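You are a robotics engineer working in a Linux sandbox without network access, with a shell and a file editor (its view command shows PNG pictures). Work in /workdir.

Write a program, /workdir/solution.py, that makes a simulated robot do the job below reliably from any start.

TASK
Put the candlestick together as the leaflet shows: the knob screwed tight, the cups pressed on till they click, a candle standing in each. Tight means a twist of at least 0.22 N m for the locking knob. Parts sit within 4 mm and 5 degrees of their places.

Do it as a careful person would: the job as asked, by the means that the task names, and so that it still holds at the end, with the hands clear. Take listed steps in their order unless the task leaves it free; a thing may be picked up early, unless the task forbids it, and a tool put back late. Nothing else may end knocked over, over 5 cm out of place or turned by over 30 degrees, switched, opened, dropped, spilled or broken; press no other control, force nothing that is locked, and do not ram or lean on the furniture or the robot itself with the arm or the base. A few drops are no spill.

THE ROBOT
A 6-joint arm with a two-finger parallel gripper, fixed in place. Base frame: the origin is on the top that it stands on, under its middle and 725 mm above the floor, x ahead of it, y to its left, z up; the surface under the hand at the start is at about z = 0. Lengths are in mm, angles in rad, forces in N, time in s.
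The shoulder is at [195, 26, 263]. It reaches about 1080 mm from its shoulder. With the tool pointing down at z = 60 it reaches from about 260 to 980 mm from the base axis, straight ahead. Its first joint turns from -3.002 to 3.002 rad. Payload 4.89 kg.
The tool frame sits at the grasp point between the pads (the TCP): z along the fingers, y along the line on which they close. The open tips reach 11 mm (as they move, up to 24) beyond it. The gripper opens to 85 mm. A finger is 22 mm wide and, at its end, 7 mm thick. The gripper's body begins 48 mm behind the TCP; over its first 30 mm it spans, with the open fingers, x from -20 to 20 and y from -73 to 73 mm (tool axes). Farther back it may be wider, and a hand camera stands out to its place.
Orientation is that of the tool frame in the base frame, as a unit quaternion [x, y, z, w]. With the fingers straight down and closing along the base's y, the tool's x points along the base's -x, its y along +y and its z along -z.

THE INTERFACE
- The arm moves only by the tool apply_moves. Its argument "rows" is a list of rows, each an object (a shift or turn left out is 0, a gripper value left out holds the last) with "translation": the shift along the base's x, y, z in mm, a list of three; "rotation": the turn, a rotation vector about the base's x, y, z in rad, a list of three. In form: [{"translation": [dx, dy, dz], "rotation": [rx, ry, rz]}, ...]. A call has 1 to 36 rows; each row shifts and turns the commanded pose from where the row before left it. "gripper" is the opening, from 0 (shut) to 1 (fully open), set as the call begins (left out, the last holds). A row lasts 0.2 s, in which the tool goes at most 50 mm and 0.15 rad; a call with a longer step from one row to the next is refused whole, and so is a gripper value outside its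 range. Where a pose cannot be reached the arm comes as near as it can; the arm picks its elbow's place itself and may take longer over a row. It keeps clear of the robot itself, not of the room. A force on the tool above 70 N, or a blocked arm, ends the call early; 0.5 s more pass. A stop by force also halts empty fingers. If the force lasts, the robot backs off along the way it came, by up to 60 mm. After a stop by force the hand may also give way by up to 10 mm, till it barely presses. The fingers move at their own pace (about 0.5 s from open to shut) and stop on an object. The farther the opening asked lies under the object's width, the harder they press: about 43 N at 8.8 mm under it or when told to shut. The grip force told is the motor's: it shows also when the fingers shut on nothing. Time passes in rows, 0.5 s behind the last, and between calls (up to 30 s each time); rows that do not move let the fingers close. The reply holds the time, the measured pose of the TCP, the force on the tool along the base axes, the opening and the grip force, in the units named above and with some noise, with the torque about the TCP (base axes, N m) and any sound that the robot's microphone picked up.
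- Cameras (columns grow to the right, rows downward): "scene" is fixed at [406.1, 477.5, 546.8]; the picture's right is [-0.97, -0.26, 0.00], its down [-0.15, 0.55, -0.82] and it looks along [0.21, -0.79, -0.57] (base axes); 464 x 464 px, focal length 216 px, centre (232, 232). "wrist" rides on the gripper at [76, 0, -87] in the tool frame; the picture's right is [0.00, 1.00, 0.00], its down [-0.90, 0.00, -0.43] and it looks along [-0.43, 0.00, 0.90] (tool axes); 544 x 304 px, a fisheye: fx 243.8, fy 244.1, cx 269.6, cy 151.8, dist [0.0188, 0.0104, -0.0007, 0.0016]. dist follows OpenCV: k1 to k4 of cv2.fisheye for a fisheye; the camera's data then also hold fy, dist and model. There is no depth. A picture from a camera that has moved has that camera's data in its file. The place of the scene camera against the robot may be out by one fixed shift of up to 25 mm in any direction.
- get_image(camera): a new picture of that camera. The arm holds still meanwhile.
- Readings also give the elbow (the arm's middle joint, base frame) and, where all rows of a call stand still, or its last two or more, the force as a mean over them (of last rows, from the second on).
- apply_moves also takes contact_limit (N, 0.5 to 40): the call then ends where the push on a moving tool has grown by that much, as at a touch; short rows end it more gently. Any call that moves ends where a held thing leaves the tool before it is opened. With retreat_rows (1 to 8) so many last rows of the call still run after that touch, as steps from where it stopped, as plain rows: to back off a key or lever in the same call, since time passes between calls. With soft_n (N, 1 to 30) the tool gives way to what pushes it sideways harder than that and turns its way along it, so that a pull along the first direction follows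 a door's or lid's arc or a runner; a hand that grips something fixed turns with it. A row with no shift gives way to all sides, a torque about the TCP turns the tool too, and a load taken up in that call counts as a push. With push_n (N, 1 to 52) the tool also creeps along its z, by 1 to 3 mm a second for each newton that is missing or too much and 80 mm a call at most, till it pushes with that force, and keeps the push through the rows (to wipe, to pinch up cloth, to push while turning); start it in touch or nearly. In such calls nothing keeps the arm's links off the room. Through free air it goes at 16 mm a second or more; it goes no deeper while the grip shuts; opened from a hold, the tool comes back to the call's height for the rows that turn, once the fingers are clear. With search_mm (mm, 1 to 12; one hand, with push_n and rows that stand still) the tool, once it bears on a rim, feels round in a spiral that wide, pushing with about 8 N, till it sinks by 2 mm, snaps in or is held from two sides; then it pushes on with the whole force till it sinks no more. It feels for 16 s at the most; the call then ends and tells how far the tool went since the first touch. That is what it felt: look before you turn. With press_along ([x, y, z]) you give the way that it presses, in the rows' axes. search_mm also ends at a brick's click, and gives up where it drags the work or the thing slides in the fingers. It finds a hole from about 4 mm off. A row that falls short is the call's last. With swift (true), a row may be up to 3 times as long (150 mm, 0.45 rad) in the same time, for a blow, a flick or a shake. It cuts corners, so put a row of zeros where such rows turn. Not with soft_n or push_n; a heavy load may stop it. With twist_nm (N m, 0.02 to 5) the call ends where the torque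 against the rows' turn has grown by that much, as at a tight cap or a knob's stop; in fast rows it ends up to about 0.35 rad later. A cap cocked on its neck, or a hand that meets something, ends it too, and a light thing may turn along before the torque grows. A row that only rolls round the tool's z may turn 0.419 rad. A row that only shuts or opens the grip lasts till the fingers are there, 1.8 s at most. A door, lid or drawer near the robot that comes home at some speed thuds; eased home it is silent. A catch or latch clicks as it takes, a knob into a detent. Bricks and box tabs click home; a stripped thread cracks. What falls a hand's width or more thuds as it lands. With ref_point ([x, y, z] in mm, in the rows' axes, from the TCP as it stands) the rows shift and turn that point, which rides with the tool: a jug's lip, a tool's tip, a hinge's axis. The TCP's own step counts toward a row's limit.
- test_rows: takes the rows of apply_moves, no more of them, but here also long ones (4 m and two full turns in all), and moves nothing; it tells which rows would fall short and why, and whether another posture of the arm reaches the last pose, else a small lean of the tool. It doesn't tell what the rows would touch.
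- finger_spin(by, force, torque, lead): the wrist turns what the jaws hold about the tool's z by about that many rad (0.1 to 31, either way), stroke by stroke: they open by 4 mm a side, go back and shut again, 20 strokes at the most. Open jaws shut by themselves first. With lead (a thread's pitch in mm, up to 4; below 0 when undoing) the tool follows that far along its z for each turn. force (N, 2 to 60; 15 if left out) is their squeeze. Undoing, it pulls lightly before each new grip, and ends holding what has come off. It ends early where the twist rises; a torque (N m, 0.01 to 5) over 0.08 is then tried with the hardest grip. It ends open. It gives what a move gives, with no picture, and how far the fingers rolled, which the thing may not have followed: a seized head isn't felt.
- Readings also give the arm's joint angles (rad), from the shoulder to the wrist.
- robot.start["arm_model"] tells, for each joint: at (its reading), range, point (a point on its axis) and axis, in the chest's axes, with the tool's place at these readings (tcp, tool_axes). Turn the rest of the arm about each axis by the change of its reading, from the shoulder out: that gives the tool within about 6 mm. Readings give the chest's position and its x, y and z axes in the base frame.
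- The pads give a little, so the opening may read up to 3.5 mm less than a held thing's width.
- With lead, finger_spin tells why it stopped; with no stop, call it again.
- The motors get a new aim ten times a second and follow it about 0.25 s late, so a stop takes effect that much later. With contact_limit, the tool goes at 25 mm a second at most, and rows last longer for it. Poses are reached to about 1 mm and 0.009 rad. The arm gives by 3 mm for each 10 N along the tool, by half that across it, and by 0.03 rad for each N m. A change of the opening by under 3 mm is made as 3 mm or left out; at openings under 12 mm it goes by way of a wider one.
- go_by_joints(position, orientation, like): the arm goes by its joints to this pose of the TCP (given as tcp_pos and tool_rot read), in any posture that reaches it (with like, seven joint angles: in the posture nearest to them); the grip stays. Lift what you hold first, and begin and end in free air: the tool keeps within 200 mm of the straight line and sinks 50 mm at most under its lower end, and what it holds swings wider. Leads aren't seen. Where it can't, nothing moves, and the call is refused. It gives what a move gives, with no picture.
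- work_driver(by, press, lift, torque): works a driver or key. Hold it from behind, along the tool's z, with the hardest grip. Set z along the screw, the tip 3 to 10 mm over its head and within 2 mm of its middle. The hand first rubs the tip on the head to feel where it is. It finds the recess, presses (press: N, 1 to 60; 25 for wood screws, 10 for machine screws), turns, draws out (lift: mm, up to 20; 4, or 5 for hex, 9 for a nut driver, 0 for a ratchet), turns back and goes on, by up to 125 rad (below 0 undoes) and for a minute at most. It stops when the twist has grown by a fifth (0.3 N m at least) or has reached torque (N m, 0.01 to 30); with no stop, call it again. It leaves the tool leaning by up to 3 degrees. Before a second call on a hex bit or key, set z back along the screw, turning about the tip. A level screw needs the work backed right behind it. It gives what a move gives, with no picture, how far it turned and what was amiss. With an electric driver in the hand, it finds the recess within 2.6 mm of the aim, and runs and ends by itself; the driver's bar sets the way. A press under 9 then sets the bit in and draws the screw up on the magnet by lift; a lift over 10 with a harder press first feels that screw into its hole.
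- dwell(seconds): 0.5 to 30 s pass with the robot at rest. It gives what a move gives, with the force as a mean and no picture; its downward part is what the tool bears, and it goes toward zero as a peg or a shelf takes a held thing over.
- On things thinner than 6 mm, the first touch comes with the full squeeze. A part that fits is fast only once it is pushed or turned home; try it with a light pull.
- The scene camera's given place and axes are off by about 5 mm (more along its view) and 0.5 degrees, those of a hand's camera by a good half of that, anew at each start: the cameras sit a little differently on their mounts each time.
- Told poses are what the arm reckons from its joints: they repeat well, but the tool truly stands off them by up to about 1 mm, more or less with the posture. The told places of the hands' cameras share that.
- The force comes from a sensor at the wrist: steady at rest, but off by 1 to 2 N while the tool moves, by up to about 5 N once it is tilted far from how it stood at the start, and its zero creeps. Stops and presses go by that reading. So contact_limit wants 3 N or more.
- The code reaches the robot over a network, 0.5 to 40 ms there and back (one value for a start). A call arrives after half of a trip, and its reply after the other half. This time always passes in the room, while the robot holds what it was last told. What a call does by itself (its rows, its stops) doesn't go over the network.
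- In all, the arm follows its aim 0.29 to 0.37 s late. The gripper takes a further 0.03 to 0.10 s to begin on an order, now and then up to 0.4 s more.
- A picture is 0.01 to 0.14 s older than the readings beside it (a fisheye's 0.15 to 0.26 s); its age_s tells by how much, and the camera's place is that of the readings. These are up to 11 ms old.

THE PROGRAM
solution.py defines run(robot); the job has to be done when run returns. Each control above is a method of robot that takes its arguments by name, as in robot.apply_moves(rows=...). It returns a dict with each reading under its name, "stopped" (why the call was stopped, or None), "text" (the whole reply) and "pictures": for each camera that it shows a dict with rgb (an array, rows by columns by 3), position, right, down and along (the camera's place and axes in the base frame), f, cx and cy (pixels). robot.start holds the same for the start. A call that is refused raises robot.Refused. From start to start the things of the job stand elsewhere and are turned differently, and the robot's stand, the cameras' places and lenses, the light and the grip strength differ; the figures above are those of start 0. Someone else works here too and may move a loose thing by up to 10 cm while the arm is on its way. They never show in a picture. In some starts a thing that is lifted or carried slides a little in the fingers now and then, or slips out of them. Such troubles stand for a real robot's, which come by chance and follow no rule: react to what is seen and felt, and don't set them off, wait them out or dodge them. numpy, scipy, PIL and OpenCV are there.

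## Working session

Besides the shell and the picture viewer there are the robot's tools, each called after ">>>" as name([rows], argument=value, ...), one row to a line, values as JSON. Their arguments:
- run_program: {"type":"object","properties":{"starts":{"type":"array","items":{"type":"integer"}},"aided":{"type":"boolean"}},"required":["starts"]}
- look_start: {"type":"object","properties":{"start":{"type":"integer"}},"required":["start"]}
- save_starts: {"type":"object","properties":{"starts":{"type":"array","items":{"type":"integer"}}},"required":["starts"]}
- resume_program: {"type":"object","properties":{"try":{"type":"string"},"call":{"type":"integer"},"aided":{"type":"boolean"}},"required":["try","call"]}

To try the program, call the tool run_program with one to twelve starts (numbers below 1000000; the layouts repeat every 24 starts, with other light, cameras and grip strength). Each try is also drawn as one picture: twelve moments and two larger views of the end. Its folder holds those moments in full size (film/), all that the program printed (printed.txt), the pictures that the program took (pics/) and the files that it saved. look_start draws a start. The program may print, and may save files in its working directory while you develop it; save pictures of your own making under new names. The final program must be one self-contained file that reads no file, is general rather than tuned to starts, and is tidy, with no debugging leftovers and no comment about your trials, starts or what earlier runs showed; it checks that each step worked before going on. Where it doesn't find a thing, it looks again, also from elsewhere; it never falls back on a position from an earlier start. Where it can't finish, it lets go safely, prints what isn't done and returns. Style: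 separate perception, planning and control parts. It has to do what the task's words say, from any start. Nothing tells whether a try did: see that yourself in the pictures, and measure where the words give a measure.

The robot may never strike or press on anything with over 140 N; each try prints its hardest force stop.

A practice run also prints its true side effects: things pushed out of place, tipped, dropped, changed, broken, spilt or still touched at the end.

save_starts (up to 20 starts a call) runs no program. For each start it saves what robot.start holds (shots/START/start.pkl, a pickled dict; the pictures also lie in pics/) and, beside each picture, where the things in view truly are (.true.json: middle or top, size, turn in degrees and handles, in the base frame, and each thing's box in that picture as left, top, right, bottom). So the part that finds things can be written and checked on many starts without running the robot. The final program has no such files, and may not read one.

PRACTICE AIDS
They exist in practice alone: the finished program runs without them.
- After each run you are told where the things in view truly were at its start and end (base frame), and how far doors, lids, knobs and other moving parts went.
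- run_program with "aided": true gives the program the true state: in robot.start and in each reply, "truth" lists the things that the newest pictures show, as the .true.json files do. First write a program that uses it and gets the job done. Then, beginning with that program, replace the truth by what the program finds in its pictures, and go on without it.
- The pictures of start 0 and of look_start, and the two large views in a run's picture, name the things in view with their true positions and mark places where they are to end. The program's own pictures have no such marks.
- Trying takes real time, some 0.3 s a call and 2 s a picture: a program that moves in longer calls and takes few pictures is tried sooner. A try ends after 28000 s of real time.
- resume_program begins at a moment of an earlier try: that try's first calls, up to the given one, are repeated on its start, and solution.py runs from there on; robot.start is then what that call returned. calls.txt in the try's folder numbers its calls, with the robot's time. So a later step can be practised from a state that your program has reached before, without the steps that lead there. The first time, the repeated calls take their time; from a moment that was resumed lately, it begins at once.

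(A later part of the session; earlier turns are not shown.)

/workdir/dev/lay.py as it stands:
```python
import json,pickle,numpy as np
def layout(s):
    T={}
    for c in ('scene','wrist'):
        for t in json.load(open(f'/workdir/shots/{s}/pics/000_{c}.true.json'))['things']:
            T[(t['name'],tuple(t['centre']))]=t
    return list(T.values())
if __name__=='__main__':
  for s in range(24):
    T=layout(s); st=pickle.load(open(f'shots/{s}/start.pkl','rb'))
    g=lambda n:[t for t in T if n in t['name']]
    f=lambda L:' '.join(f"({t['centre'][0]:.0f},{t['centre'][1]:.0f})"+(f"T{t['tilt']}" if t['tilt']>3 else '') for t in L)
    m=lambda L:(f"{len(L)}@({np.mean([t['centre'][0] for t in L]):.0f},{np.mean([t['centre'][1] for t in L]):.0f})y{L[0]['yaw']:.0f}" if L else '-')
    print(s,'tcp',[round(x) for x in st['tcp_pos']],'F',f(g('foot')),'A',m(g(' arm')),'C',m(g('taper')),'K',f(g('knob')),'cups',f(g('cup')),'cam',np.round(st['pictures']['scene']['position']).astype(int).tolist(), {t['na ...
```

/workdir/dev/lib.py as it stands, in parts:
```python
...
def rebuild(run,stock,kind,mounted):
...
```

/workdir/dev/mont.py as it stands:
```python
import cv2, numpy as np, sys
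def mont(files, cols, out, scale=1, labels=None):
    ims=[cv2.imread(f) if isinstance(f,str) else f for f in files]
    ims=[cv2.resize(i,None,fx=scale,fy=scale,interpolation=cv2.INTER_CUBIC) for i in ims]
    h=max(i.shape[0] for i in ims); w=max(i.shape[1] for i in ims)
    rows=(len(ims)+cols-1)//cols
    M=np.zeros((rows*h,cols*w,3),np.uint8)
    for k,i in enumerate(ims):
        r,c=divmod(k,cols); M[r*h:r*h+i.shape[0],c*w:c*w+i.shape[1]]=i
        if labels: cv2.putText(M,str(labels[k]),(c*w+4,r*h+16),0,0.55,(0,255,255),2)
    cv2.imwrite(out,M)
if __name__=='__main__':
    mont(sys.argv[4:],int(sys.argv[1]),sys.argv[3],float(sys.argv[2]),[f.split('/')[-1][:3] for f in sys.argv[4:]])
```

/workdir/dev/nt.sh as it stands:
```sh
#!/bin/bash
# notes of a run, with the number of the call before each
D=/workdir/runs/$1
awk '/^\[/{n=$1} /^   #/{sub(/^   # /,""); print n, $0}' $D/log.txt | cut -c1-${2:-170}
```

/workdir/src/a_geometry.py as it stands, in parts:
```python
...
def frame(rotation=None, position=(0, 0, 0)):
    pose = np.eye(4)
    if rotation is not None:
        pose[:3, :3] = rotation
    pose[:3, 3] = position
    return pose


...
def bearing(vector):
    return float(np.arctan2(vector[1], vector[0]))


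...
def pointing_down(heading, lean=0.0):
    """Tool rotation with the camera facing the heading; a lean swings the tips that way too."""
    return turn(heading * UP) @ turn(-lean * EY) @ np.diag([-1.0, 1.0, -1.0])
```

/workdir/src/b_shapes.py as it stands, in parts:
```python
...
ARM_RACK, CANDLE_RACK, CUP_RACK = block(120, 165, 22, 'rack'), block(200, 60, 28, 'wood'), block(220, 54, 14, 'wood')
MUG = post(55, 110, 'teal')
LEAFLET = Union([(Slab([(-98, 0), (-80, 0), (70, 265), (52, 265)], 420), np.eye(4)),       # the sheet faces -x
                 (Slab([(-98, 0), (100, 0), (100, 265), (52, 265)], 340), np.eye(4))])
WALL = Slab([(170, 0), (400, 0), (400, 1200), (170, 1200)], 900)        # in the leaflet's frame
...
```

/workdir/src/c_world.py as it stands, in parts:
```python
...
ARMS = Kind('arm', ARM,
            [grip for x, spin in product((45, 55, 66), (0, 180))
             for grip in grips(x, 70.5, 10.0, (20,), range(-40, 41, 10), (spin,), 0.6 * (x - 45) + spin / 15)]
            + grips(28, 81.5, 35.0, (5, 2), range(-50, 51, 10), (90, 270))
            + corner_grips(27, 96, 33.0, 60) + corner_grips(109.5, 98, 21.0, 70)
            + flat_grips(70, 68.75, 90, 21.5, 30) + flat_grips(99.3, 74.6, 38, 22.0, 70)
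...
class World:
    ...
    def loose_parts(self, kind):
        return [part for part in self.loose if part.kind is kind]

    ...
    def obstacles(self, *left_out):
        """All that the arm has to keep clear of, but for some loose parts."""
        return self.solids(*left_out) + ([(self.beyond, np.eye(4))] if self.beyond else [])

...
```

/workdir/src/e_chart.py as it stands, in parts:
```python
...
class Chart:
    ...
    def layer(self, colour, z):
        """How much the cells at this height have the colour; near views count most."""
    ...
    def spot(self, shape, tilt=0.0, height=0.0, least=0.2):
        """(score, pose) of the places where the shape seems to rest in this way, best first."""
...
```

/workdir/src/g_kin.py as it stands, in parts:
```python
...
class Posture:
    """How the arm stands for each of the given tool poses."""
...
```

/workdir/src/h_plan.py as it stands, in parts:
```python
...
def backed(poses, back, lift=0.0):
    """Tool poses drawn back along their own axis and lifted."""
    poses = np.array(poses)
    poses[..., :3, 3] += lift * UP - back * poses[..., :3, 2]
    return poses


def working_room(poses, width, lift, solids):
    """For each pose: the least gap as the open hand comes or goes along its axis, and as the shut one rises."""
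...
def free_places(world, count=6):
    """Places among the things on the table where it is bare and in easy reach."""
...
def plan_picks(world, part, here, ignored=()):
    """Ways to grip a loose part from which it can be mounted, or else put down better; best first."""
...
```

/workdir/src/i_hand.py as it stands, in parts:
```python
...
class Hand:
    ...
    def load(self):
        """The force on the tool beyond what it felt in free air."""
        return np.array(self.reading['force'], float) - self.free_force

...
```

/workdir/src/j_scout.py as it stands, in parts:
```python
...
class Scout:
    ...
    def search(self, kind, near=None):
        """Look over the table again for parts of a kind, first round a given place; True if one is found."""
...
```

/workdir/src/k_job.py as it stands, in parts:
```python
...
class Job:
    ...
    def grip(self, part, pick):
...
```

View /workdir/runs/031_start287/film.png

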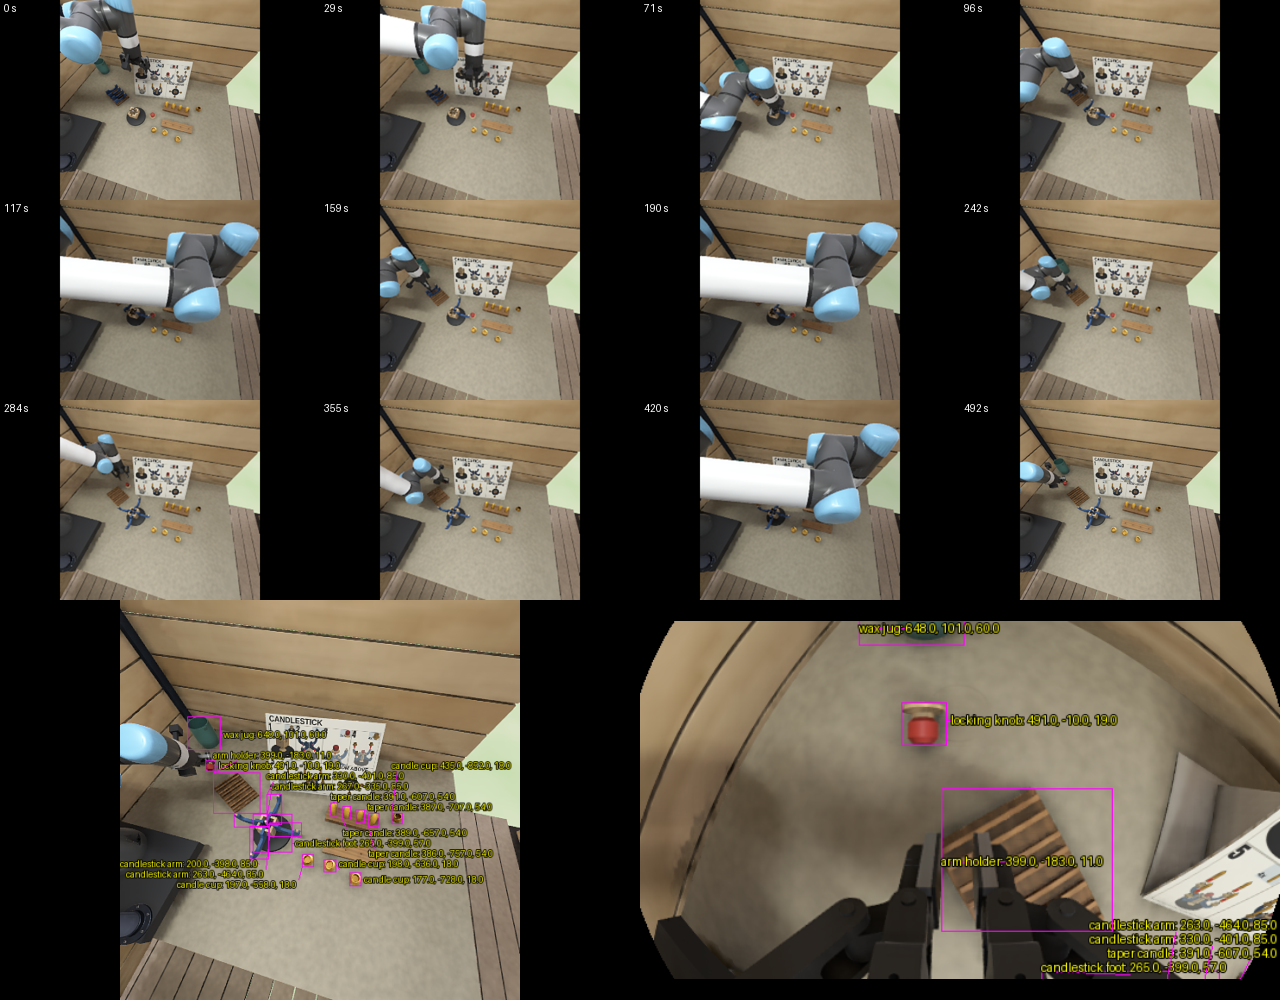

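```bash
cd /workdir; grep -l "upper arm\|forearm" runs/*/log.txt; for f in $(grep -l "upper arm\|forearm" runs/0[0-2]*/log.txt runs/030*/log.txt); do echo $f; grep "upper arm\|forearm" $f | sed 's/ R=[^q]*//; s/F=.*stopped=//' | cut -c1-230 | head -4; done
cat > dev/t30.py <<'E'
import re,glob,numpy as np,pickle,collections
rows=collections.defaultdict(list)
for f in sorted(glob.glob('/workdir/runs/0[2-3]*/log.txt')):
    s=int(re.search(r'start(\d+)',f).group(1))
    q=np.array([[float(a) for a in m.split(',')] for m in re.findall(r'q=\[([^\]]*)\]',open(f).read())])
    if len(q)==0: continue
    rear=-425*np.sin(q[:,1]); c,sn=np.cos(q[:,0]),np.sin(q[:,0])
    y=209*c-rear*sn+58*abs(sn); x=60-209*sn*(sn>0)-70*sn*(sn<0)-rear*c-58*abs(c)
    rows[s%24].append((f.split('/')[3],round(y.max()),round(x.min()),round(rear.max())))
for k in sorted(rows): print(k,rows[k])
E
python3 dev/t30.py; python3 -c "
import pickle
s=pickle.load(open('/workdir/runs/031_start287/start.pkl','rb'))
print(s['arm_model']); print(s['elbow'], s['joint angles'])"
```

```text
runs/013_start0/log.txt
runs/031_start287/log.txt
runs/031_start311/log.txt
runs/013_start0/log.txt
[231] t=400.8 apply_moves 15 {'gripper': 0.16470588235294117} p=[358.4, -33.2, 268.3] stopped in row 11: the arm was blocked (upper arm on something outside); the commanded pose is now the measured one the upper arm leant on somet
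   # SETBACK a move fell short (stopped in row 11: the arm was blocked (upper arm on something outside); the commanded pose is now the measured one)
[237] t=407.9 apply_moves 15 {'gripper': 0.16470588235294117} p=[350.0, -24.6, 267.9] stopped in row 12: the arm was blocked (upper arm on something outside); the commanded pose is now the measured one the upper arm leant on somet
   # SETBACK a move fell short (stopped in row 12: the arm was blocked (upper arm on something outside); the commanded pose is now the measured one)
0 [('028_start240', 312, -117, 174)]
1 [('028_start241', 260, -29, 116)]
2 [('028_start242', 240, -3, 61), ('030_start290', 258, -3, 84), ('031_start314', 317, -3, 77)]
3 [('020_start123', 263, -10, 104), ('026_start219', 242, 14, 115)]
4 [('028_start244', 303, -11, 178)]
5 [('020_start125', 219, 77, 104), ('025_start485', 218, 76, 102), ('025_start533', 213, 76, 96), ('026_start221', 250, 19, 115), ('030_start293', 299, -275, 216), ('031_start293', 286, -82, 144)]
6 [('025_start510', 238, -29, 61), ('028_start246', 378, -109, 113)]
7 [('020_start127', 241, 50, 108), ('025_start487', 248, 47, 117), ('025_start511', 236, 51, 101), ('026_start223', 245, 12, 128), ('031_start319', 282, -27, 136)]
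8 [('020_start128', 236, 15, 63), ('029_start272', 321, -135, 116), ('030_start272', 261, -46, 116)]
9 [('028_start249', 269, -76, 118), ('030_start297', 270, -74, 117)]
10 [('028_start250', 300, -118, 183)]
11 [('029_start275', 273, -34, 119)]
12 [('020_start132', 120, 92, 69), ('026_start228', 237, 44, 108), ('030_start300', 271, -83, 166)]
13 [('029_start277', 249, -124, 119)]
14 [('020_start134', 226, 51, 163), ('025_start494', 206, 75, 82), ('028_start254', 247, 23, 164)]
15 [('020_start135', 257, -57, 113), ('026_start231', 233, 29, 67), ('030_start303', 241, -12, 66), ('031_start303', 287, -115, 158)]
16 [('020_start136', 252, 14, 95), ('026_start232', 314, -23, 184)]
17 [('020_start137', 242, 36, 155), ('025_start521', 209, 85, 101), ('029_start281', 289, -81, 156), ('031_start305', 258, 10, 156)]
18 [('029_start282', 255, -35, 91), ('030_start282', 259, -35, 96)]
19 [('020_start139', 263, -30, 116), ('029_start283', 262, -30, 118)]
20 [('029_start284', 269, -50, 119), ('031_start308', 363, -95, 119)]
21 [('020_start141', -148, 56, -158), ('025_start141', 270, -22, 114), ('026_start237', 248, -3, 107)]
22 [('020_start142', 274, -44, 120), ('026_start238', 261, -58, 108)]
23 [('029_start287', 245, -44, 113), ('030_start287', 245, -7, 87), ('031_start287', 246, 6, 125), ('031_start311', 263, 18, 140)]
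{'at': [-1.09956, 0.15341, 0.0, 1.73294, 1.886, 1.57202, -1.09956], 'range': [[-2.96706, 2.96706], [-1.65806, 1.95477], [0.0, 0.0], [0.03491, 2.86234], [-1.15192, 4.76475], [-2.96706, 2.96706], [-3.05433, 3.05433]], 'point': [[60.0, 0.0, 0.0], [183.0, 62.7, 0.0], [183.0, 62.7, 0.0], [95.7, -54.7, 420.0], [264.9, -386.7, 298.4], [378.1, -329.0, 298.4], [423.4, -418.2, 198.3]], 'axis': [[0.0, 0.0, 1.0], [0.891, 0.454, 0.0], [0.0, 0.0, 0.0], [0.891, 0.454, 0.0], [-0.891, -0.454, 0.0], [-0.454, 0.891, 0.0004], [-0.0012, -0.0002, -1.0]], 'slides': [False, False, False, False, False, False, False], 'tcp': [423.2, -418.2, 56.3], 'tool_axes': [[-1.0, 0.0, 0.0012], [0.0, 1.0, -0.0002], [-0.0012, -0.0002, -1.0]]}
[95.8, -54.9, 682.8] [-1.1, 0.154, 0.0, 1.733, 1.887, 1.573, -1.1]
```

```bash
cd /workdir; grep "upper arm" runs/013_start0/log.txt | cut -c1-330; grep -n "blocked\|stopped in row" runs/030_start293/log.txt | grep -v "as much as" | cut -c1-260 | head -5; grep "upper arm\|leant" runs/029_start287/log.txt runs/030_start287/log.txt | cut -c1-200; ls shots | tr '\n' ' '; python3 - <<'E'
import json,glob,pickle,numpy as np
for s in range(24):
    try: st=pickle.load(open(f'/workdir/shots/{s}/start.pkl','rb'))
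    except Exception as e: print(s,'none'); continue
    T=[]
    for f in glob.glob(f'/workdir/shots/{s}/pics/*.true.json'):
        d=json.load(open(f)); T+= d if isinstance(d,list) else d.get('things',d)
    L=[t for t in T if t['name']=='leaflet'][:1]; J=[t for t in T if 'jug' in t['name']][:1]
    c=st['pictures']['scene']
    print(s,np.round(c['position']),np.round(c['along'],2),[(t['centre'],t.get('turn',t.get('yaw'))) for t in L+J], st['joint angles'][:2])
E
```

```text
[231] t=400.8 apply_moves 15 {'gripper': 0.16470588235294117} p=[358.4, -33.2, 268.3] F=[-0.3, -0.1, -0.2] M=[-0.04, -0.04, 0.02] w=13.6 g=0.1 stopped=stopped in row 11: the arm was blocked (upper arm on something outside); the commanded pose is now the measured one the upper arm leant on something, up to 105 N | hardest press o
   # SETBACK a move fell short (stopped in row 11: the arm was blocked (upper arm on something outside); the commanded pose is now the measured one)
[237] t=407.9 apply_moves 15 {'gripper': 0.16470588235294117} p=[350.0, -24.6, 267.9] F=[0.2, -1.0, -0.7] M=[0.1, 0.0, 0.05] w=13.6 g=0.0 stopped=stopped in row 12: the arm was blocked (upper arm on something outside); the commanded pose is now the measured one the upper arm leant on something, up to 105 N | hardest press of bas
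   # SETBACK a move fell short (stopped in row 12: the arm was blocked (upper arm on something outside); the commanded pose is now the measured one)
[238] t=409.2 apply_moves 2 {'gripper': 0.3011764705882353} p=[349.9, -24.5, 267.7] F=[0.1, -0.9, -0.4] M=[0.08, 0.0, 0.05] w=25.7 g=0.1 stopped=None mean force: [0.09, -0.79, -0.53] | the upper arm leant on something, up to 60 N | hardest press of base, trunk or arm so far: 104 N | stops so far: 2
[243] t=415.1 apply_moves 15 {'gripper': 0.16470588235294117} p=[350.3, -23.5, 269.8] F=[0.6, -0.1, -0.6] M=[-0.02, 0.07, 0.01] w=13.6 g=0.0 stopped=stopped in row 11: the arm was blocked (upper arm on something outside); the commanded pose is now the measured one the upper arm leant on something, up to 25 N | hardest press of b
   # SETBACK a move fell short (stopped in row 11: the arm was blocked (upper arm on something outside); the commanded pose is now the measured one)
[244] t=416.3 apply_moves 2 {'gripper': 0.3011764705882353} p=[350.4, -23.5, 269.8] F=[0.4, -0.2, -0.6] M=[-0.01, 0.03, 0.01] w=25.7 g=0.0 stopped=None mean force: [0.36, -0.28, -0.42] | the upper arm leant on something, up to 6 N | hardest press of base, trunk or arm so far: 104 N | stops so far: 3
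[249] t=423.1 apply_moves 15 {'gripper': 0.16470588235294117} p=[358.5, -32.8, 268.1] F=[-0.3, -0.3, -0.3] M=[0.0, -0.04, 0.03] w=13.6 g=0.0 stopped=stopped in row 12: the arm was blocked (upper arm on something outside); the commanded pose is now the measured one the upper arm leant on something, up to 115 N | hardest press of 
   # SETBACK a move fell short (stopped in row 12: the arm was blocked (upper arm on something outside); the commanded pose is now the measured one)
[255] t=431.3 apply_moves 15 {'gripper': 0.16470588235294117} p=[358.3, -32.9, 267.6] F=[0.1, 0.1, -0.1] M=[-0.06, 0.02, 0.01] w=13.6 g=0.0 stopped=stopped in row 12: the arm was blocked (upper arm on something outside); the commanded pose is now the measured one the upper arm leant on something, up to 136 N | hardest press of b
   # SETBACK a move fell short (stopped in row 12: the arm was blocked (upper arm on something outside); the commanded pose is now the measured one)
[261] t=439.3 apply_moves 15 {'gripper': 0.16470588235294117} p=[358.6, -32.5, 267.3] F=[-0.2, -0.4, -0.8] M=[0.0, -0.06, 0.03] w=13.6 g=0.1 stopped=stopped in row 12: the arm was blocked (upper arm on something outside); the commanded pose is now the measured one the upper arm leant on something, up to 121 N | hardest press of 
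   # SETBACK a move fell short (stopped in row 12: the arm was blocked (upper arm on something outside); the commanded pose is now the measured one)
[267] t=447.2 apply_moves 15 {'gripper': 0.16470588235294117} p=[359.1, -32.9, 269.5] F=[-0.3, -0.8, -0.4] M=[0.05, -0.05, 0.04] w=13.6 g=0.0 stopped=stopped in row 11: the arm was blocked (upper arm on something outside); the commanded pose is now the measured one the upper arm leant on something, up to 43 N | hardest press of 
   # SETBACK a move fell short (stopped in row 11: the arm was blocked (upper arm on something outside); the commanded pose is now the measured one)
[273] t=454.5 apply_moves 15 {'gripper': 0.16470588235294117} p=[349.8, -24.8, 266.7] F=[0.3, -0.6, -0.1] M=[0.04, 0.04, 0.03] w=13.6 g=0.0 stopped=stopped in row 12: the arm was blocked (upper arm on something outside); the commanded pose is now the measured one the upper arm leant on something, up to 116 N | hardest press of b
   # SETBACK a move fell short (stopped in row 12: the arm was blocked (upper arm on something outside); the commanded pose is now the measured one)
[274] t=455.7 apply_moves 2 {'gripper': 0.3011764705882353} p=[349.8, -24.8, 266.7] F=[0.0, -0.6, -0.4] M=[0.05, 0.0, 0.04] w=25.7 g=0.1 stopped=None mean force: [0.1, -0.53, -0.1] | the upper arm leant on something, up to 23 N | hardest press of base, trunk or arm so far: 134 N | stops so far: 8
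[279] t=462.4 apply_moves 15 {'gripper': 0.16470588235294117} p=[358.8, -32.4, 269.2] F=[0.2, -0.2, -0.8] M=[-0.03, 0.0, 0.02] w=13.6 g=0.0 stopped=stopped in row 11: the arm was blocked (upper arm on something outside); the commanded pose is now the measured one the upper arm leant on something, up to 54 N | hardest press of ba
   # SETBACK a move fell short (stopped in row 11: the arm was blocked (upper arm on something outside); the commanded pose is now the measured one)
[285] t=470.1 apply_moves 15 {'gripper': 0.16470588235294117} p=[359.2, -32.5, 269.6] F=[0.0, -0.4, -0.5] M=[0.02, -0.02, 0.03] w=13.6 g=0.0 stopped=stopped in row 11: the arm was blocked (upper arm on something outside); the commanded pose is now the measured one the upper arm leant on something, up to 43 N | hardest press of b
   # SETBACK a move fell short (stopped in row 11: the arm was blocked (upper arm on something outside); the commanded pose is now the measured one)
242:[180] t=320.4 apply_moves 4 {} p=[413.0, 47.7, 68.3] R=[0.596, -0.595, 0.378, 0.385] q=[0.34, 0.62] F=[-0.7, 0.2, -0.4] M=[-0.09, -0.02, 0.07] w=39.6 g=0.0 stopped=stopped in row 4: the arm was blocked (hand on something outside); the commanded pose is now
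243:   # SETBACK a move fell short (stopped in row 4: the arm was blocked (hand on something outside); the commanded pose is now the measured one)
246:[183] t=323.5 apply_moves 10 {'contact_limit': 15} p=[410.7, 47.1, 69.6] R=[0.596, -0.594, 0.376, 0.39] q=[0.34, 0.616] F=[-0.7, -0.1, -1.1] M=[-0.15, -0.01, 0.06] w=51.5 g=0.1 stopped=stopped in row 3: the arm was blocked (hand on something outside); the 
384:[292] t=506.2 apply_moves 33 {'gripper': 0.16470588235294117} p=[264.8, 291.4, 203.8] R=[0.902, -0.374, -0.211, -0.037] q=[0.318, -0.147] F=[0.1, -1.3, 1.2] M=[0.01, -0.05, -0.06] w=14.8 g=0.1 stopped=stopped in row 30: the force on the tool passed its lim
385:   # SETBACK a move fell short (stopped in row 30: the force on the tool passed its limit at 70 N (the readings are from after the stop); the commanded pose is now the measured one)
0 1 10 11 12 13 137 14 141 142 15 16 17 18 19 2 20 21 22 23 3 4 480 481 482 483 484 485 486 487 488 489 490 491 492 493 494 495 496 497 498 499 5 500 501 502 503 504 505 506 507 508 509 510 511 512 513 514 515 516 517 518 519 520 521 522 523 524 525 526 527 531 533 542 545 548 549 557 566 573 590 597 6 621 7 8 9 0 [406. 478. 547.] [ 0.21 -0.79 -0.57] [] [-1.379, 0.016]
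1 [ 393. -643.  696.] [-0.25  0.26 -0.93] [] [-1.093, -0.241]
2 [  68. -492.  542.] [ 0.61  0.27 -0.74] [] [-0.92, -0.225]
3 [ 395. -497.  535.] [-0.19  0.1  -0.98] [] [-1.522, 0.122]
4 [  61. -638.  540.] [ 0.38  0.43 -0.82] [([567.0, -375.0, 133.0], -90.0)] [-0.775, -0.206]
5 [ 396. -645.  695.] [-0.16  0.18 -0.97] [] [-1.628, 0.152]
6 [232. 630. 706.] [ 0.42 -0.68 -0.6 ] [([729.0, -86.0, 133.0], -124.0)] [-0.419, -0.194]
7 [  66. -640.  541.] [ 0.54  0.34 -0.77] [([572.0, -339.0, 133.0], -89.0)] [-0.593, 0.194]
8 [399. 475. 550.] [-0.04 -0.89 -0.45] [] [-0.553, 0.047]
9 [ 404. -632.  701.] [ 0.13  0.62 -0.78] [] [-0.14, 0.084]
10 [ 232. -480.  547.] [ 0.43  0.69 -0.58] [] [-0.674, -0.225]
11 [  69. -639.  705.] [ 0.68  0.39 -0.62] [] [-0.262, -0.195]
12 [ 222. -640.  697.] [ 0.06  0.37 -0.93] [] [-0.857, -0.03]
13 [222. 477. 706.] [ 0.07 -0.79 -0.6 ] [] [-0.806, 0.099]
14 [ 388. -639.  539.] [-0.41  0.38 -0.83] [] [-1.813, -0.08]
15 [ 227. -634.  700.] [ 0.23  0.55 -0.8 ] [] [-0.499, -0.278]
16 [  61. -492.  698.] [ 0.4   0.26 -0.88] [([616.0, -288.0, 133.0], -93.0)] [-0.904, -0.284]
17 [  67. -496.  540.] [ 0.58  0.12 -0.8 ] [([544.0, -281.0, 133.0], -82.0)] [-1.161, 0.222]
18 [ 404. -635.  699.] [ 0.13  0.52 -0.84] [] [-0.796, -0.037]
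19 [ 402. -633.  700.] [ 0.07  0.6  -0.79] [] [-1.168, -0.197]
20 [ 400. -495.  695.] [ 0.02  0.17 -0.99] [([540.0, -553.0, 133.0], 175.0)] [-1.382, 0.209]
21 [  58. -500.  696.] [ 0.29  0.01 -0.96] [] [-1.974, 0.215]
22 [ 402. -631.  702.] [ 0.06  0.67 -0.74] [] [-1.511, -0.047]
23 [  65. -503.  699.] [ 0.53 -0.12 -0.84] [([569.0, -518.0, 133.0], -83.0)] [-0.902, 0.054]
```

```bash
cd /workdir; dev/nt.sh 031_start293 200 | tail -75 | head -50; cat dev/lib.py; cat dev/t29.py
```

```text
[326] holder 0.14 [-1.6 -1.0 0.0]
[326] examined arm 0.74 [109.5 -739.9 5.7] 92.44
[326] truth (([110.0 -740.0 5.0] 90))
[326] hemmed in 0 0
[326] SETBACK there is no way to grip the arm
[338] holder 0.18 [-2.1 -0.7 -0.0]
[338] examined arm 0.81 [110.0 -739.9 5.3] 93.18
[338] truth (([110.0 -740.0 5.0] 90))
[338] hemmed in 0 0
[338] SETBACK there is no way to grip the arm
[350] holder 0.14 [-1.6 -0.9 0.0]
[350] examined arm 0.77 [109.9 -740.0 5.3] 93.64
[350] truth (([110.0 -740.0 5.0] 90))
[350] hemmed in 0 0
[350] SETBACK there is no way to grip the arm
[362] holder 0.16 [-2.5 -0.6 -0.0]
[362] examined arm 0.77 [109.9 -740.0 6.4] 92.16
[362] truth (([110.0 -740.0 5.0] 90))
[362] hemmed in 0 0
[362] SETBACK there is no way to grip the arm
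[374] holder 0.13 [-1.7 -0.6 -0.0]
[374] examined arm 0.82 [110.2 -740.1 5.7] 91.58
[374] truth (([110.0 -740.0 5.0] 90))
[374] hemmed in 0 0
[374] SETBACK there is no way to grip the arm
[386] holder 0.17 [-2.0 -1.0 -0.0]
[386] examined arm 0.73 [110.0 -740.1 6.0] 92.86
[386] truth (([110.0 -740.0 5.0] 90))
[386] hemmed in 0 0
[386] SETBACK there is no way to grip the arm
[398] holder 0.14 [-1.8 -1.1 -0.0]
[398] examined arm 0.76 [110.0 -740.1 7.4] 91.42
[398] truth (([110.0 -740.0 5.0] 90))
[398] hemmed in 0 0
[398] SETBACK there is no way to grip the arm
[410] holder 0.14 [-1.6 -0.9 -0.0]
[410] examined arm 0.83 [109.7 -739.5 6.9] 91.58
[410] truth (([110.0 -740.0 5.0] 90))
[410] hemmed in 0 0
[410] SETBACK there is no way to grip the arm
[422] holder 0.15 [-2.0 -0.9 -0.0]
[422] examined arm 0.78 [109.7 -739.6 7.0] 92.07
[422] truth (([110.0 -740.0 5.0] 90))
[422] hemmed in 0 0
[422] SETBACK there is no way to grip the arm
[434] holder 0.15 [-2.1 -1.1 -0.0]
[434] examined arm 0.80 [109.9 -740.1 5.6] 92.11
[434] truth (([110.0 -740.0 5.0] 90))
[434] hemmed in 0 0
[434] SETBACK there is no way to grip the arm
import sys,pickle,time,glob,json,os
for _f in sorted(glob.glob('/workdir/src/[a-z]_*.py')): exec(compile(open(_f).read(),_f,'exec'))
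def note(*a): pass
sys.path.insert(0,'/workdir/dev')
from mont import mont
from lay import layout
np.set_printoptions(precision=2,suppress=True,linewidth=200)
def load(run):
    D=sorted(glob.glob(f'/workdir/runs/{run}'))[-1]; O={'fisheye':Optics(),None:Optics()}; V={}
    st=pickle.load(open(D+'/start.pkl','rb'))
    V['s']=View(st['pictures']['scene'],O[None]); V['w']=View(st['pictures']['wrist'],O['fisheye'],st['grip_width'])
    for f in sorted(glob.glob(D+'/v*.pkl')):
        p=pickle.load(open(f,'rb')); m=p.get('model') if p.get('model')=='fisheye' else None
        V[int(os.path.basename(f)[1:-4])]=View(p,O[m],p['width'] if m else None)
    return V,D
def draw(v,items,others=(),h=60,size=440,c=None):
    c=v.project(carry(items[0][1],items[0][0].middle)) if c is None else c
    x0,y0=int(c[0])-h,int(c[1])-h; sc=size/(2*h)
    im=cv2.warpAffine(v.rgb[...,::-1].copy(),np.array([[sc,0,-x0*sc],[0,sc,-y0*sc]]),(size,size),flags=cv2.INTER_CUBIC)
    for shape,pose in items:
        e=Edges(v,shape,pose,others)
        for u,o in zip((e.pixels-[x0,y0])*sc,e.outline): cv2.circle(im,(int(u[0]*16),int(u[1]*16)),18,(0,255,0) if o else (255,0,255),-1,cv2.LINE_AA,4)
    return im[::-1,::-1].copy()
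def d6(a,b):
    d=inverse(a)@b; return np.r_[d[:3,3],np.degrees(turn_vector(d[:3,:3]))]
def calibrated(run):
    import re
    V,D=load(run); ks=[k for k in V if not isinstance(k,str)]
    start=V['w'].tool[:3,3]; V['w'].optics.learn_cast([V[k] for k in ks[:2]],towards(start,0,300))
    m=re.search(r'# foot \[(.*?)\]',open(D+'/log.txt').read()); g=[float(x) for x in m.group(1).split()]
    fit=calibrate_on_foot([V[k] for k in ks[2:5]],upright(g[0],g[1]))
    return V,D,fit.pose
def rebuild(run,stock,kind,mounted):
    import re
    V,D,foot=calibrated(run); w=World(); w.foot=foot
    m=re.findall(r'# leaflet \(\[(.*?)\] (.*?)\)',open(D+'/log.txt').read())[-1]; L=upright(*map(float,m[0].split()),0,deg(float(m[1])))
    w.fixtures.update({LEAFLET:L,WALL:L}); S=Scout(None,w); ks=[k for k in V if not isinstance(k,str)]
    S.take_stock([V[k] for k in ks[:8]])
    for k,i in mounted: w.mounted[k,i]=inverse(foot)@w.seat(k,i)
    S.take_stock([V[k] for k in stock],kind)
    return V,w,S
from lib import *
here=frame(pointing_down(0),(450,-200,300))
def show(w,p):
    t=time.time(); P=plan_picks(w,p,here); print('picks %.1f'%(time.time()-t),len(P),[(round(q.cost),q.grip.family) for q in P[:4]])
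    t=time.time(); P=plan_shoves(w,p,here); print('shoves %.1f'%(time.time()-t),len(P),[(q[1][:3,3].round(),(q[2]-q[1])[:2,3].round()) for q in P[:3]])
V,w,S=rebuild('030_start303',[137,140,143,146,149,152],ARMS,[(ARMS,0),(ARMS,2)])
p=min(w.loose_parts(ARMS),key=lambda p:norm(p.middle-[798,-369,22]))
p.pose,w.holders[ARM_RACK]=pickle.load(open('/tmp/303.pkl','rb')); show(w,p)
V,w,S=rebuild('030_start287',[167,170,173,176,179],KNOBS,[(ARMS,k) for k in range(4)])
p=w.loose_parts(KNOBS)[0]
for ks,c in (((182,185,188),(585,-287)),((206,209,212),(548,-306))):
    f=fit_anyhow(KNOBS,upright(*c),[V[k] for k in ks],w.solids(p)); p.pose=levelled(KNOB,f.pose); print(f.quality,carry(inverse(w.fixtures[LEAFLET]),p.middle)); show(w,p)
mont([draw(V[k],[p.solid,(LEAFLET,w.fixtures[LEAFLET])],h=150) for k in (182,185,188,206,209,212)],3,'/workdir/view/a.png',1)
```

View /workdir/runs/031_start293/film.png

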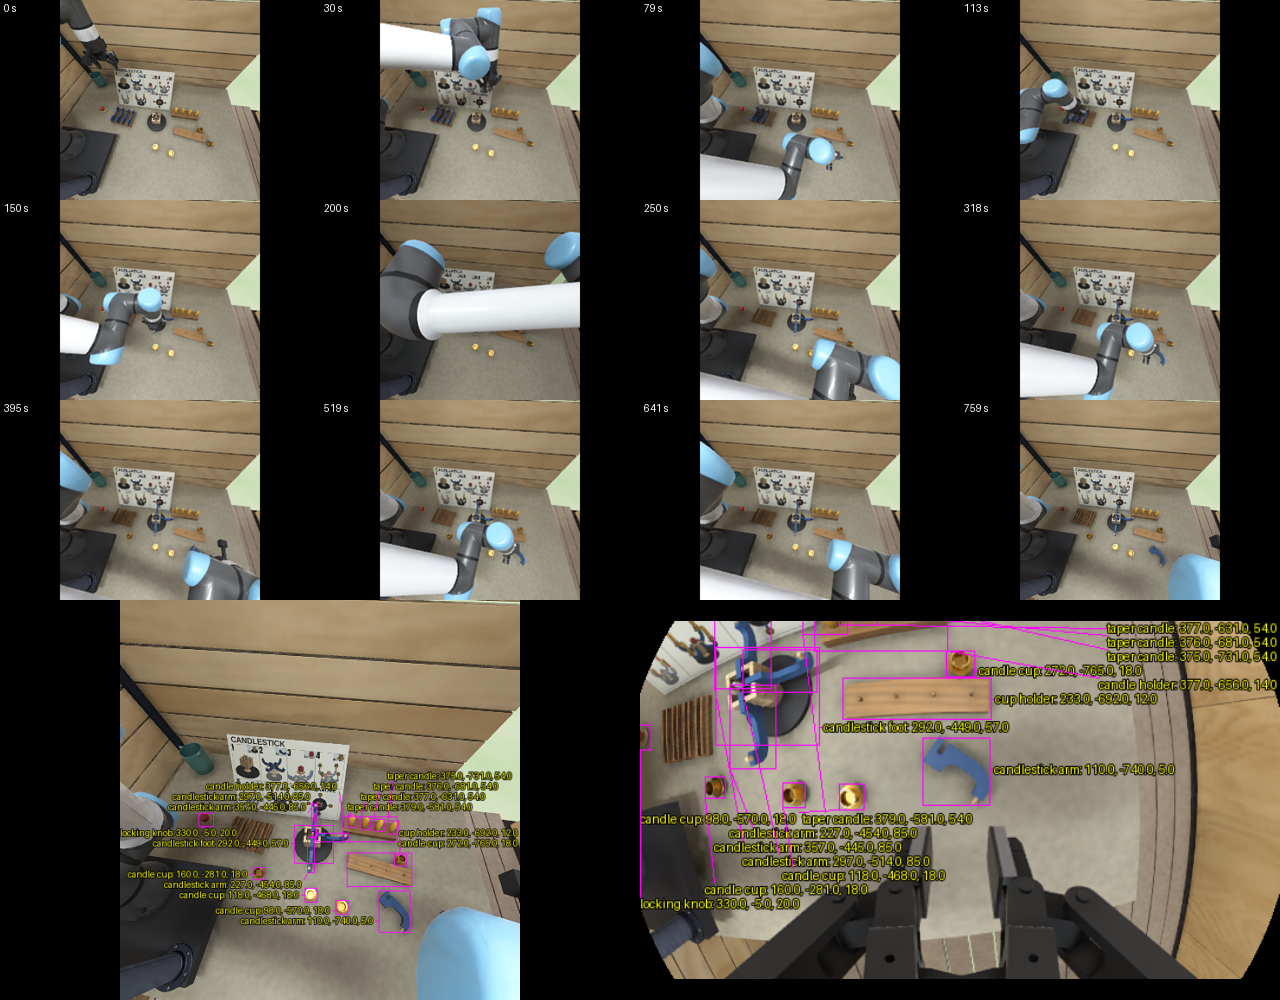

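```bash
cd /workdir; dev/nt.sh 031_start293 200 | grep -n "" | sed -n 1,200p | grep -v "holder\|truth\|carrier\|held\|insert\|at grip" | head -60; ls runs/031_start293/v*.pkl | sed 's/.*v0*//; s/.pkl//' | tr '\n' ' '
```

```text
1:[7] leaflet scores [1.2 1.2 0.8 0.0 0.2 0.4 0.7 1.2] [-0.0 -0.0 3.0 115.0 -69.0 -43.0 -11.0 -0.0]
2:[7] leaflet ([494.3 -318.5] -0.05)
3:[16] foot [290.0 -445.0 0.0] 0.97 [292.1 -449.4 -0.3] [-0.8 1.0 -2.2]
4:[25] leaflet scores [1.8 1.8 0.4 0.0 0.0 0.4 1.0 1.8] [0.0 0.0 20.0 -170.0 -155.0 -52.0 -8.0 1.0]
5:[25] leaflet ([494.6 -323.0] 0.51)
6:[25] spot arm ((0.43 (286.00 -256.00 40.00) True) (0.37 (291.00 -214.00 40.00) True) (0.35 (300.00 -130.00 40.00) True) (0.33 (295.00 -172.00 40.00) True) (0.13 (241.00 -212.00 39.00) False) (0.12 (24
7:[25] spot candle ((0.54 (380.00 -581.00 54.00) True) (0.48 (378.00 -631.00 54.00) True) (0.41 (376.00 -731.00 54.00) True) (0.39 (377.00 -681.00 54.00) True) (0.17 (121.00 -467.00 54.00) False) (0.13 
8:[25] spot knob ((0.67 (329.00 -4.00 20.00) True))
9:[25] spot cup ((0.55 (118.00 -468.00 17.00) True) (0.50 (99.00 -570.00 18.00) True) (0.48 (273.00 -765.00 18.00) True) (0.30 (192.00 -816.00 18.00) False))
10:[28] pick arm (45 20 0 0 10.00) 13 0.82 [1.3 -0.1 -0.3] [286.4 -256.0 40.1]
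15:[39] put down arm 0.00 [-0.2 -0.9 -0.0]
16:[44] pick arm (45 20 0 0 10.00) 6 0.88 [0.2 -0.5 0.0] [100.0 -700.0 28.0]
21:[55] confirm arm 2 0.83 [-3.9 -0.1 2.2] 2.73
22:[58] pick arm (45 20 0 0 10.00) 16 0.81 [1.3 -0.2 -0.1] [290.7 -214.1 40.2]
27:[69] confirm arm 3 0.88 [-2.8 -0.4 1.5] 2.02
28:[72] pick arm (66 20 0 0 10.00) 26 0.78 [0.9 -0.3 -0.1] [295.3 -172.4 40.2]
33:[83] confirm arm 1 0.75 [-4.3 -0.7 2.4] 2.59
34:[86] pick arm (55 20 10 180 10.00) 42 0.83 [0.6 -0.9 -0.4] [299.5 -130.3 39.9]
36:[92] DROPPED arm [301.5 -152.3 207.8]
37:[93] SETBACK the arm slipped out of the fingers
38:[109] spot arm ((0.25 (258.00 -218.00 5.00) False) (0.20 (259.00 -210.00 5.00) False) (0.19 (280.00 -202.00 40.00) False))
39:[109] spot candle ((0.61 (380.00 -579.00 54.00) True) (0.57 (377.00 -681.00 54.00) True) (0.48 (378.00 -630.00 54.00) True) (0.46 (376.00 -730.00 54.00) True) (0.21 (269.00 -758.00 54.00) False) (0.20
40:[109] spot knob ((0.70 (330.00 -3.00 20.00) True))
41:[109] spot cup ((0.59 (273.00 -765.00 17.00) True) (0.58 (119.00 -468.00 18.00) True) (0.44 (100.00 -570.00 17.00) True) (0.33 (193.00 -817.00 18.00) False))
43:[118] examined arm 0.73 [258.7 -215.3 26.5] 90.39
45:[121] pick arm (70 90 1 -1 0 0.00) 363 0.83 [-0.3 -0.5 0.3] [258.7 -215.3 26.5]
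48:[129] put down arm 90.00 [0.1 -0.1 0.1]
49:[140] examined arm 0.85 [101.3 -700.1 3.7] 89.47
51:[143] pick arm (109.50 -55 90) 162 0.80 [-0.3 0.2 -1.4] [101.3 -700.1 5.3]
53:[149] DROPPED arm [56.3 -661.1 236.3]
54:[150] SETBACK the arm slipped out of the fingers
55:[169] spot arm ((0.74 (111.00 -740.00 5.00) True) (0.37 (112.00 -738.00 5.00) False) (0.12 (171.00 -696.00 5.00) False))
56:[169] spot candle ((0.57 (377.00 -680.00 54.00) True) (0.56 (379.00 -580.00 54.00) True) (0.55 (375.00 -730.00 54.00) True) (0.54 (378.00 -630.00 54.00) True) (0.23 (268.00 -760.00 54.00) False) (0.23
57:[169] spot knob ((0.71 (330.00 -5.00 21.00) True))
58:[169] spot cup ((0.64 (272.00 -764.00 18.00) True) (0.61 (118.00 -468.00 17.00) True) (0.42 (99.00 -570.00 17.00) True) (0.36 (192.00 -817.00 18.00) False))
60:[178] examined arm 0.82 [109.9 -739.9 5.4] 90.88
63:[187] examined arm 0.79 [109.5 -739.5 7.2] 92.83
65:[187] hemmed in 1 0
68:[196] examined cup 0.69 [189.5 -820.5 14.8] 51.47
70:[199] pick cup (0 10 40 None 26.90) 92 0.54 [-0.7 -0.5 -0.1] [189.5 -820.5 16.8]
73:[207] put down cup 0.00 [0.4 -0.1 0.0]
75:[218] examined arm 0.73 [109.3 -739.3 6.3] 93.49
77:[218] hemmed in 0 0
78:[218] SETBACK there is no way to grip the arm
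80:[230] examined arm 0.83 [109.8 -739.7 6.8] 90.96
82:[230] hemmed in 0 0
83:[230] SETBACK there is no way to grip the arm
85:[242] examined arm 0.75 [109.9 -740.2 6.9] 90.50
87:[242] hemmed in 0 0
88:[242] SETBACK there is no way to grip the arm
90:[254] examined arm 0.75 [110.0 -740.5 5.4] 90.80
92:[254] hemmed in 0 0
93:[254] SETBACK there is no way to grip the arm
95:[266] examined arm 0.75 [108.9 -739.0 9.2] 93.72
97:[266] hemmed in 0 0
98:[266] SETBACK there is no way to grip the arm
100:[278] examined arm 0.76 [109.9 -739.7 6.4] 90.80
102:[278] hemmed in 0 0
103:[278] SETBACK there is no way to grip the arm
105:[290] examined arm 0.75 [109.5 -739.8 6.6] 93.07
4 7 10 13 16 19 22 25 28 34 37 44 50 55 58 64 69 72 78 83 86 97 100 103 106 109 112 115 118 121 127 134 137 140 143 154 157 160 163 166 169 172 175 178 181 184 187 190 193 196 199 205 212 215 218 224 227 230 236 239 242 248 251 254 260 263 266 272 275 278 284 287 290 296 299 302 308 311 314 320 323 326 332 335 338 344 347 350 356 359 362 368 371 374 380 383 386 392 395 398 404 407 410 416 419 422 428 431 434 440 443 446 452 455 458 464 467 470 476 479 482 488 491 494 
```

```bash
cd /workdir; cat > dev/t31.py <<'E'
from lib import *
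here=frame(pointing_down(-1.5),(150,-650,300))
V,w,S=rebuild('031_start293',[154,157,160,163,166,169],ARMS,[(ARMS,1),(ARMS,2),(ARMS,3)])
print(w.beyond.outline.corners.round().tolist())
p=w.loose_parts(ARMS)[0]; print(p.middle,p.sure)
print('places',free_places(w))
solids=w.obstacles(p)
for g in ARMS.grips:
    pose=(p.pose@g.pose)[None]
    if pose[0,2,2]<-0.45 and abs(pose[0,2,1])<0.5 and g.cost<85:
        r=[Posture(x).reachable[0] for x in (pose,backed(pose,70),backed(pose,40,8))]
        print(g.family,round(g.cost),r,'swing %.2f roll %.2f'%(Posture(pose).swing[0],Posture(pose).roll[0]),working_room(pose,g.width,8,solids).round(1),working_room(pose,g.width,8,solids[:-1]).round(1))
print([(round(q.cost),q.grip.family) for q in plan_picks(w,p,here)[:5]])
E
cd dev; python3 t31.py
```

```text
[[685.0, -785.0], [645.0, 85.0], [560.0, 245.0], [215.0, 245.0], [-90.0, 150.0], [-175.0, -220.0], [-180.0, -260.0], [-185.0, -745.0], [-185.0, -805.0], [-180.0, -1005.0], [-175.0, -1050.0], [465.0, -1050.0], [625.0, -1045.0], [680.0, -1040.0], [685.0, -1035.0]]
[ 110.83 -739.78    5.03] True
places [array([ 160., -280.,    8.]), array([460., -10.,   8.]), array([ 490., -640.,    8.]), array([ 250., -280.,    8.]), array([ 160., -370.,    8.]), array([ 340., -820.,    8.])]
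(28, 5, -50, 90, 35.0) 26 [np.False_, np.False_, np.False_] swing -1.88 roll -1.03 [-15.3] [-15.3]
(28, 5, -40, 90, 35.0) 22 [np.False_, np.False_, np.False_] swing -1.93 roll -1.02 [-15.] [-15.]
(28, 5, -30, 90, 35.0) 18 [np.False_, np.False_, np.False_] swing -1.98 roll -0.96 [-35.2] [-35.2]
(28, 5, 30, 270, 35.0) 18 [np.False_, np.False_, np.False_] swing -1.98 roll 2.18 [-14.5] [-14.5]
(28, 5, 40, 270, 35.0) 22 [np.False_, np.False_, np.False_] swing -1.93 roll 2.12 [-15.] [-15.]
(28, 5, 50, 270, 35.0) 26 [np.False_, np.False_, np.False_] swing -1.88 roll 2.11 [-15.3] [-15.3]
(28, 2, -50, 90, 35.0) 34 [np.False_, np.False_, np.False_] swing -1.88 roll -1.03 [-13.3] [-13.3]
(28, 2, -40, 90, 35.0) 30 [np.False_, np.False_, np.False_] swing -1.93 roll -1.02 [-15.2] [-15.2]
(28, 2, -30, 90, 35.0) 26 [np.False_, np.False_, np.False_] swing -1.98 roll -0.96 [-33.7] [-33.7]
(28, 2, 30, 270, 35.0) 26 [np.False_, np.False_, np.False_] swing -1.98 roll 2.18 [-14.8] [-14.8]
(28, 2, 40, 270, 35.0) 30 [np.False_, np.False_, np.False_] swing -1.93 roll 2.12 [-15.2] [-15.2]
(28, 2, 50, 270, 35.0) 34 [np.False_, np.False_, np.False_] swing -1.88 roll 2.11 [-13.3] [-13.3]
(27, -45, 90) 65 [np.False_, np.False_, np.False_] swing -1.91 roll -1.03 [-12.8] [-12.8]
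(27, -50, 90) 62 [np.False_, np.False_, np.False_] swing -1.88 roll -1.03 [-12.6] [-12.6]
(27, -55, 90) 60 [np.True_, np.False_, np.False_] swing -1.85 roll -1.03 [-12.7] [-12.7]
(27, -60, 90) 62 [np.True_, np.False_, np.True_] swing -1.82 roll -1.02 [-13.] [-13.]
(27, -65, 90) 65 [np.True_, np.True_, np.True_] swing -1.79 roll -1.01 [-13.7] [-13.7]
(27, 45, 270) 65 [np.False_, np.False_, np.False_] swing -1.91 roll 2.12 [-12.8] [-12.8]
(27, 50, 270) 62 [np.False_, np.False_, np.False_] swing -1.88 roll 2.11 [-12.6] [-12.6]
(27, 55, 270) 60 [np.True_, np.False_, np.False_] swing -1.85 roll 2.12 [-12.7] [-12.7]
(27, 60, 270) 62 [np.True_, np.False_, np.True_] swing -1.82 roll 2.12 [-13.] [-13.]
(27, 65, 270) 65 [np.True_, np.True_, np.True_] swing -1.79 roll 2.14 [-13.7] [-13.7]
(109.5, -45, 90) 75 [np.False_, np.False_, np.False_] swing -1.96 roll -1.09 [-11.3] [-11.3]
(109.5, -50, 90) 72 [np.False_, np.False_, np.False_] swing -1.94 roll -1.09 [-12.2] [-12.2]
(109.5, -55, 90) 70 [np.False_, np.False_, np.False_] swing -1.91 roll -1.09 [-13.] [-13.]
(109.5, -60, 90) 72 [np.False_, np.False_, np.False_] swing -1.88 roll -1.08 [-13.7] [-13.7]
(109.5, -65, 90) 75 [np.True_, np.False_, np.False_] swing -1.85 roll -1.07 [-14.4] [-14.4]
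(109.5, 45, 270) 75 [np.False_, np.False_, np.False_] swing -1.96 roll 2.05 [-11.3] [-11.3]
(109.5, 50, 270) 72 [np.False_, np.False_, np.False_] swing -1.94 roll 2.05 [-12.2] [-12.2]
(109.5, 55, 270) 70 [np.False_, np.False_, np.False_] swing -1.91 roll 2.05 [-13.] [-13.]
(109.5, 60, 270) 72 [np.False_, np.False_, np.False_] swing -1.88 roll 2.06 [-13.7] [-13.7]
(109.5, 65, 270) 75 [np.True_, np.False_, np.False_] swing -1.85 roll 2.07 [-14.4] [-14.4]
(70, 90, 1, -1, 0, 3.4) 30 [np.True_, np.True_, np.True_] swing -1.67 roll 0.64 [-12.8] [-12.8]
(70, 90, 1, -1, 0, 0.0) 64 [np.True_, np.True_, np.True_] swing -1.67 roll 0.64 [-14.7] [-14.7]
(70, 90, 1, -1, 15, 3.4) 45 [np.True_, np.True_, np.True_] swing -1.72 roll 0.58 [-14.] [-14.]
(70, 90, 1, -1, 15, 0.0) 79 [np.True_, np.True_, np.True_] swing -1.72 roll 0.58 [-14.] [-14.]
(70, 90, 1, -1, -15, 3.4) 45 [np.True_, np.True_, np.True_] swing -1.61 roll 0.69 [-14.] [-14.]
(70, 90, 1, -1, -15, 0.0) 79 [np.True_, np.True_, np.True_] swing -1.61 roll 0.69 [-14.] [-14.]
(70, 90, 1, -1, 30, 3.4) 60 [np.True_, np.True_, np.True_] swing -1.76 roll 0.49 [-13.4] [-13.4]
(70, 90, 1, -1, -30, 3.4) 60 [np.True_, np.True_, np.True_] swing -1.55 roll 0.70 [-13.4] [-13.4]
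(70, 90, -1, -1, 0, 3.4) 30 [np.True_, np.True_, np.True_] swing -1.67 roll -2.50 [-12.8] [-12.8]
(70, 90, -1, -1, 0, 0.0) 64 [np.True_, np.True_, np.True_] swing -1.67 roll -2.50 [-14.7] [-14.7]
(70, 90, -1, -1, 15, 3.4) 45 [np.True_, np.True_, np.True_] swing -1.72 roll -2.57 [-14.] [-14.]
(70, 90, -1, -1, 15, 0.0) 79 [np.True_, np.True_, np.True_] swing -1.72 roll -2.57 [-14.] [-14.]
(70, 90, -1, -1, -15, 3.4) 45 [np.True_, np.True_, np.True_] swing -1.61 roll -2.46 [-14.] [-14.]
(70, 90, -1, -1, -15, 0.0) 79 [np.True_, np.True_, np.True_] swing -1.61 roll -2.45 [-14.] [-14.]
(70, 90, -1, -1, 30, 3.4) 60 [np.True_, np.True_, np.True_] swing -1.76 roll -2.65 [-13.4] [-13.4]
(70, 90, -1, -1, -30, 3.4) 60 [np.True_, np.True_, np.True_] swing -1.55 roll -2.45 [-13.4] [-13.4]
(99.3, 38, 1, -1, 0, 3.4) 70 [np.True_, np.True_, np.True_] swing -1.70 roll 1.52 [-12.8] [-12.8]
(99.3, 38, -1, -1, 0, 3.4) 70 [np.True_, np.True_, np.True_] swing -1.70 roll -1.62 [-12.8] [-12.8]
(108.3, 14, 1, -1, 0, 3.4) 80 [np.True_, np.True_, np.True_] swing -1.72 roll 1.92 [-12.8] [-12.8]
(108.3, 14, -1, -1, 0, 3.4) 80 [np.True_, np.True_, np.True_] swing -1.72 roll -1.23 [-12.8] [-12.8]
(27, 0, 1, -1, 0, 3.4) 80 [np.True_, np.True_, np.True_] swing -1.66 roll 2.23 [-12.] [-12.]
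(27, 0, -1, -1, 0, 3.4) 80 [np.True_, np.True_, np.True_] swing -1.66 roll -0.92 [-12.] [-12.]
[]
```

```bash
cd /workdir; cat > dev/t31.py <<'E'
from lib import *
V,w,S=rebuild('031_start293',[154,157,160,163,166,169],ARMS,[(ARMS,1),(ARMS,2),(ARMS,3)])
names={ARM_RACK:'armrack',CANDLE_RACK:'candlerack',CUP_RACK:'cuprack',MUG:'mug',LEAFLET:'leaflet',WALL:'wall'}
for s,p in list(w.holders.items())+list(w.fixtures.items()): print(names[s],p[:3,3].round(),np.degrees(bearing(p[:3,0])).round())
for s in (CUP_RACK,CANDLE_RACK,ARM_RACK): print(names[s],[(round(a,2),p[:2,3].round(),round(np.degrees(bearing(p[:3,0])))) for a,p in w.chart.spot(s,least=0.1)[:5]])
c=w.chart
ims=[np.clip(c.layer(n,z)*255,0,255).astype(np.uint8)[::-1] for n,z in (('wood',8),('rack',16),('blue',4),('table',0))]
mont([cv2.cvtColor(i,cv2.COLOR_GRAY2BGR) for i in ims],4,'/workdir/view/a.png',1)
E
cd dev; python3 t31.py
```

```text
armrack [ 170. -730.    0.] 80.0
candlerack [ 375. -655.    0.] 90.0
cuprack [ 235. -690.    0.] 85.0
leaflet [ 495. -323.    0.] 1.0
wall [ 495. -323.    0.] 1.0
mug [595. 145.   0.] 0.0
cuprack [(0.91, array([ 235., -690.]), 85), (0.62, array([ 380., -660.]), 85), (0.48, array([ 290., -195.]), 115), (0.43, array([  345., -1145.]), 175), (0.4, array([230., 275.]), 0)]
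candlerack [(0.8, array([ 235., -690.]), 85), (0.62, array([ 380., -655.]), 90), (0.48, array([ 315., -210.]), 85), (0.48, array([ 265., -205.]), 85), (0.36, array([225., 270.]), 5)]
armrack [(0.88, array([ 290., -195.]), 175), (0.48, array([ -350., -1150.]), 90), (0.45, array([  325., -1150.]), 85), (0.43, array([-255., -235.]), 90), (0.4, array([190., 300.]), 90)]
```

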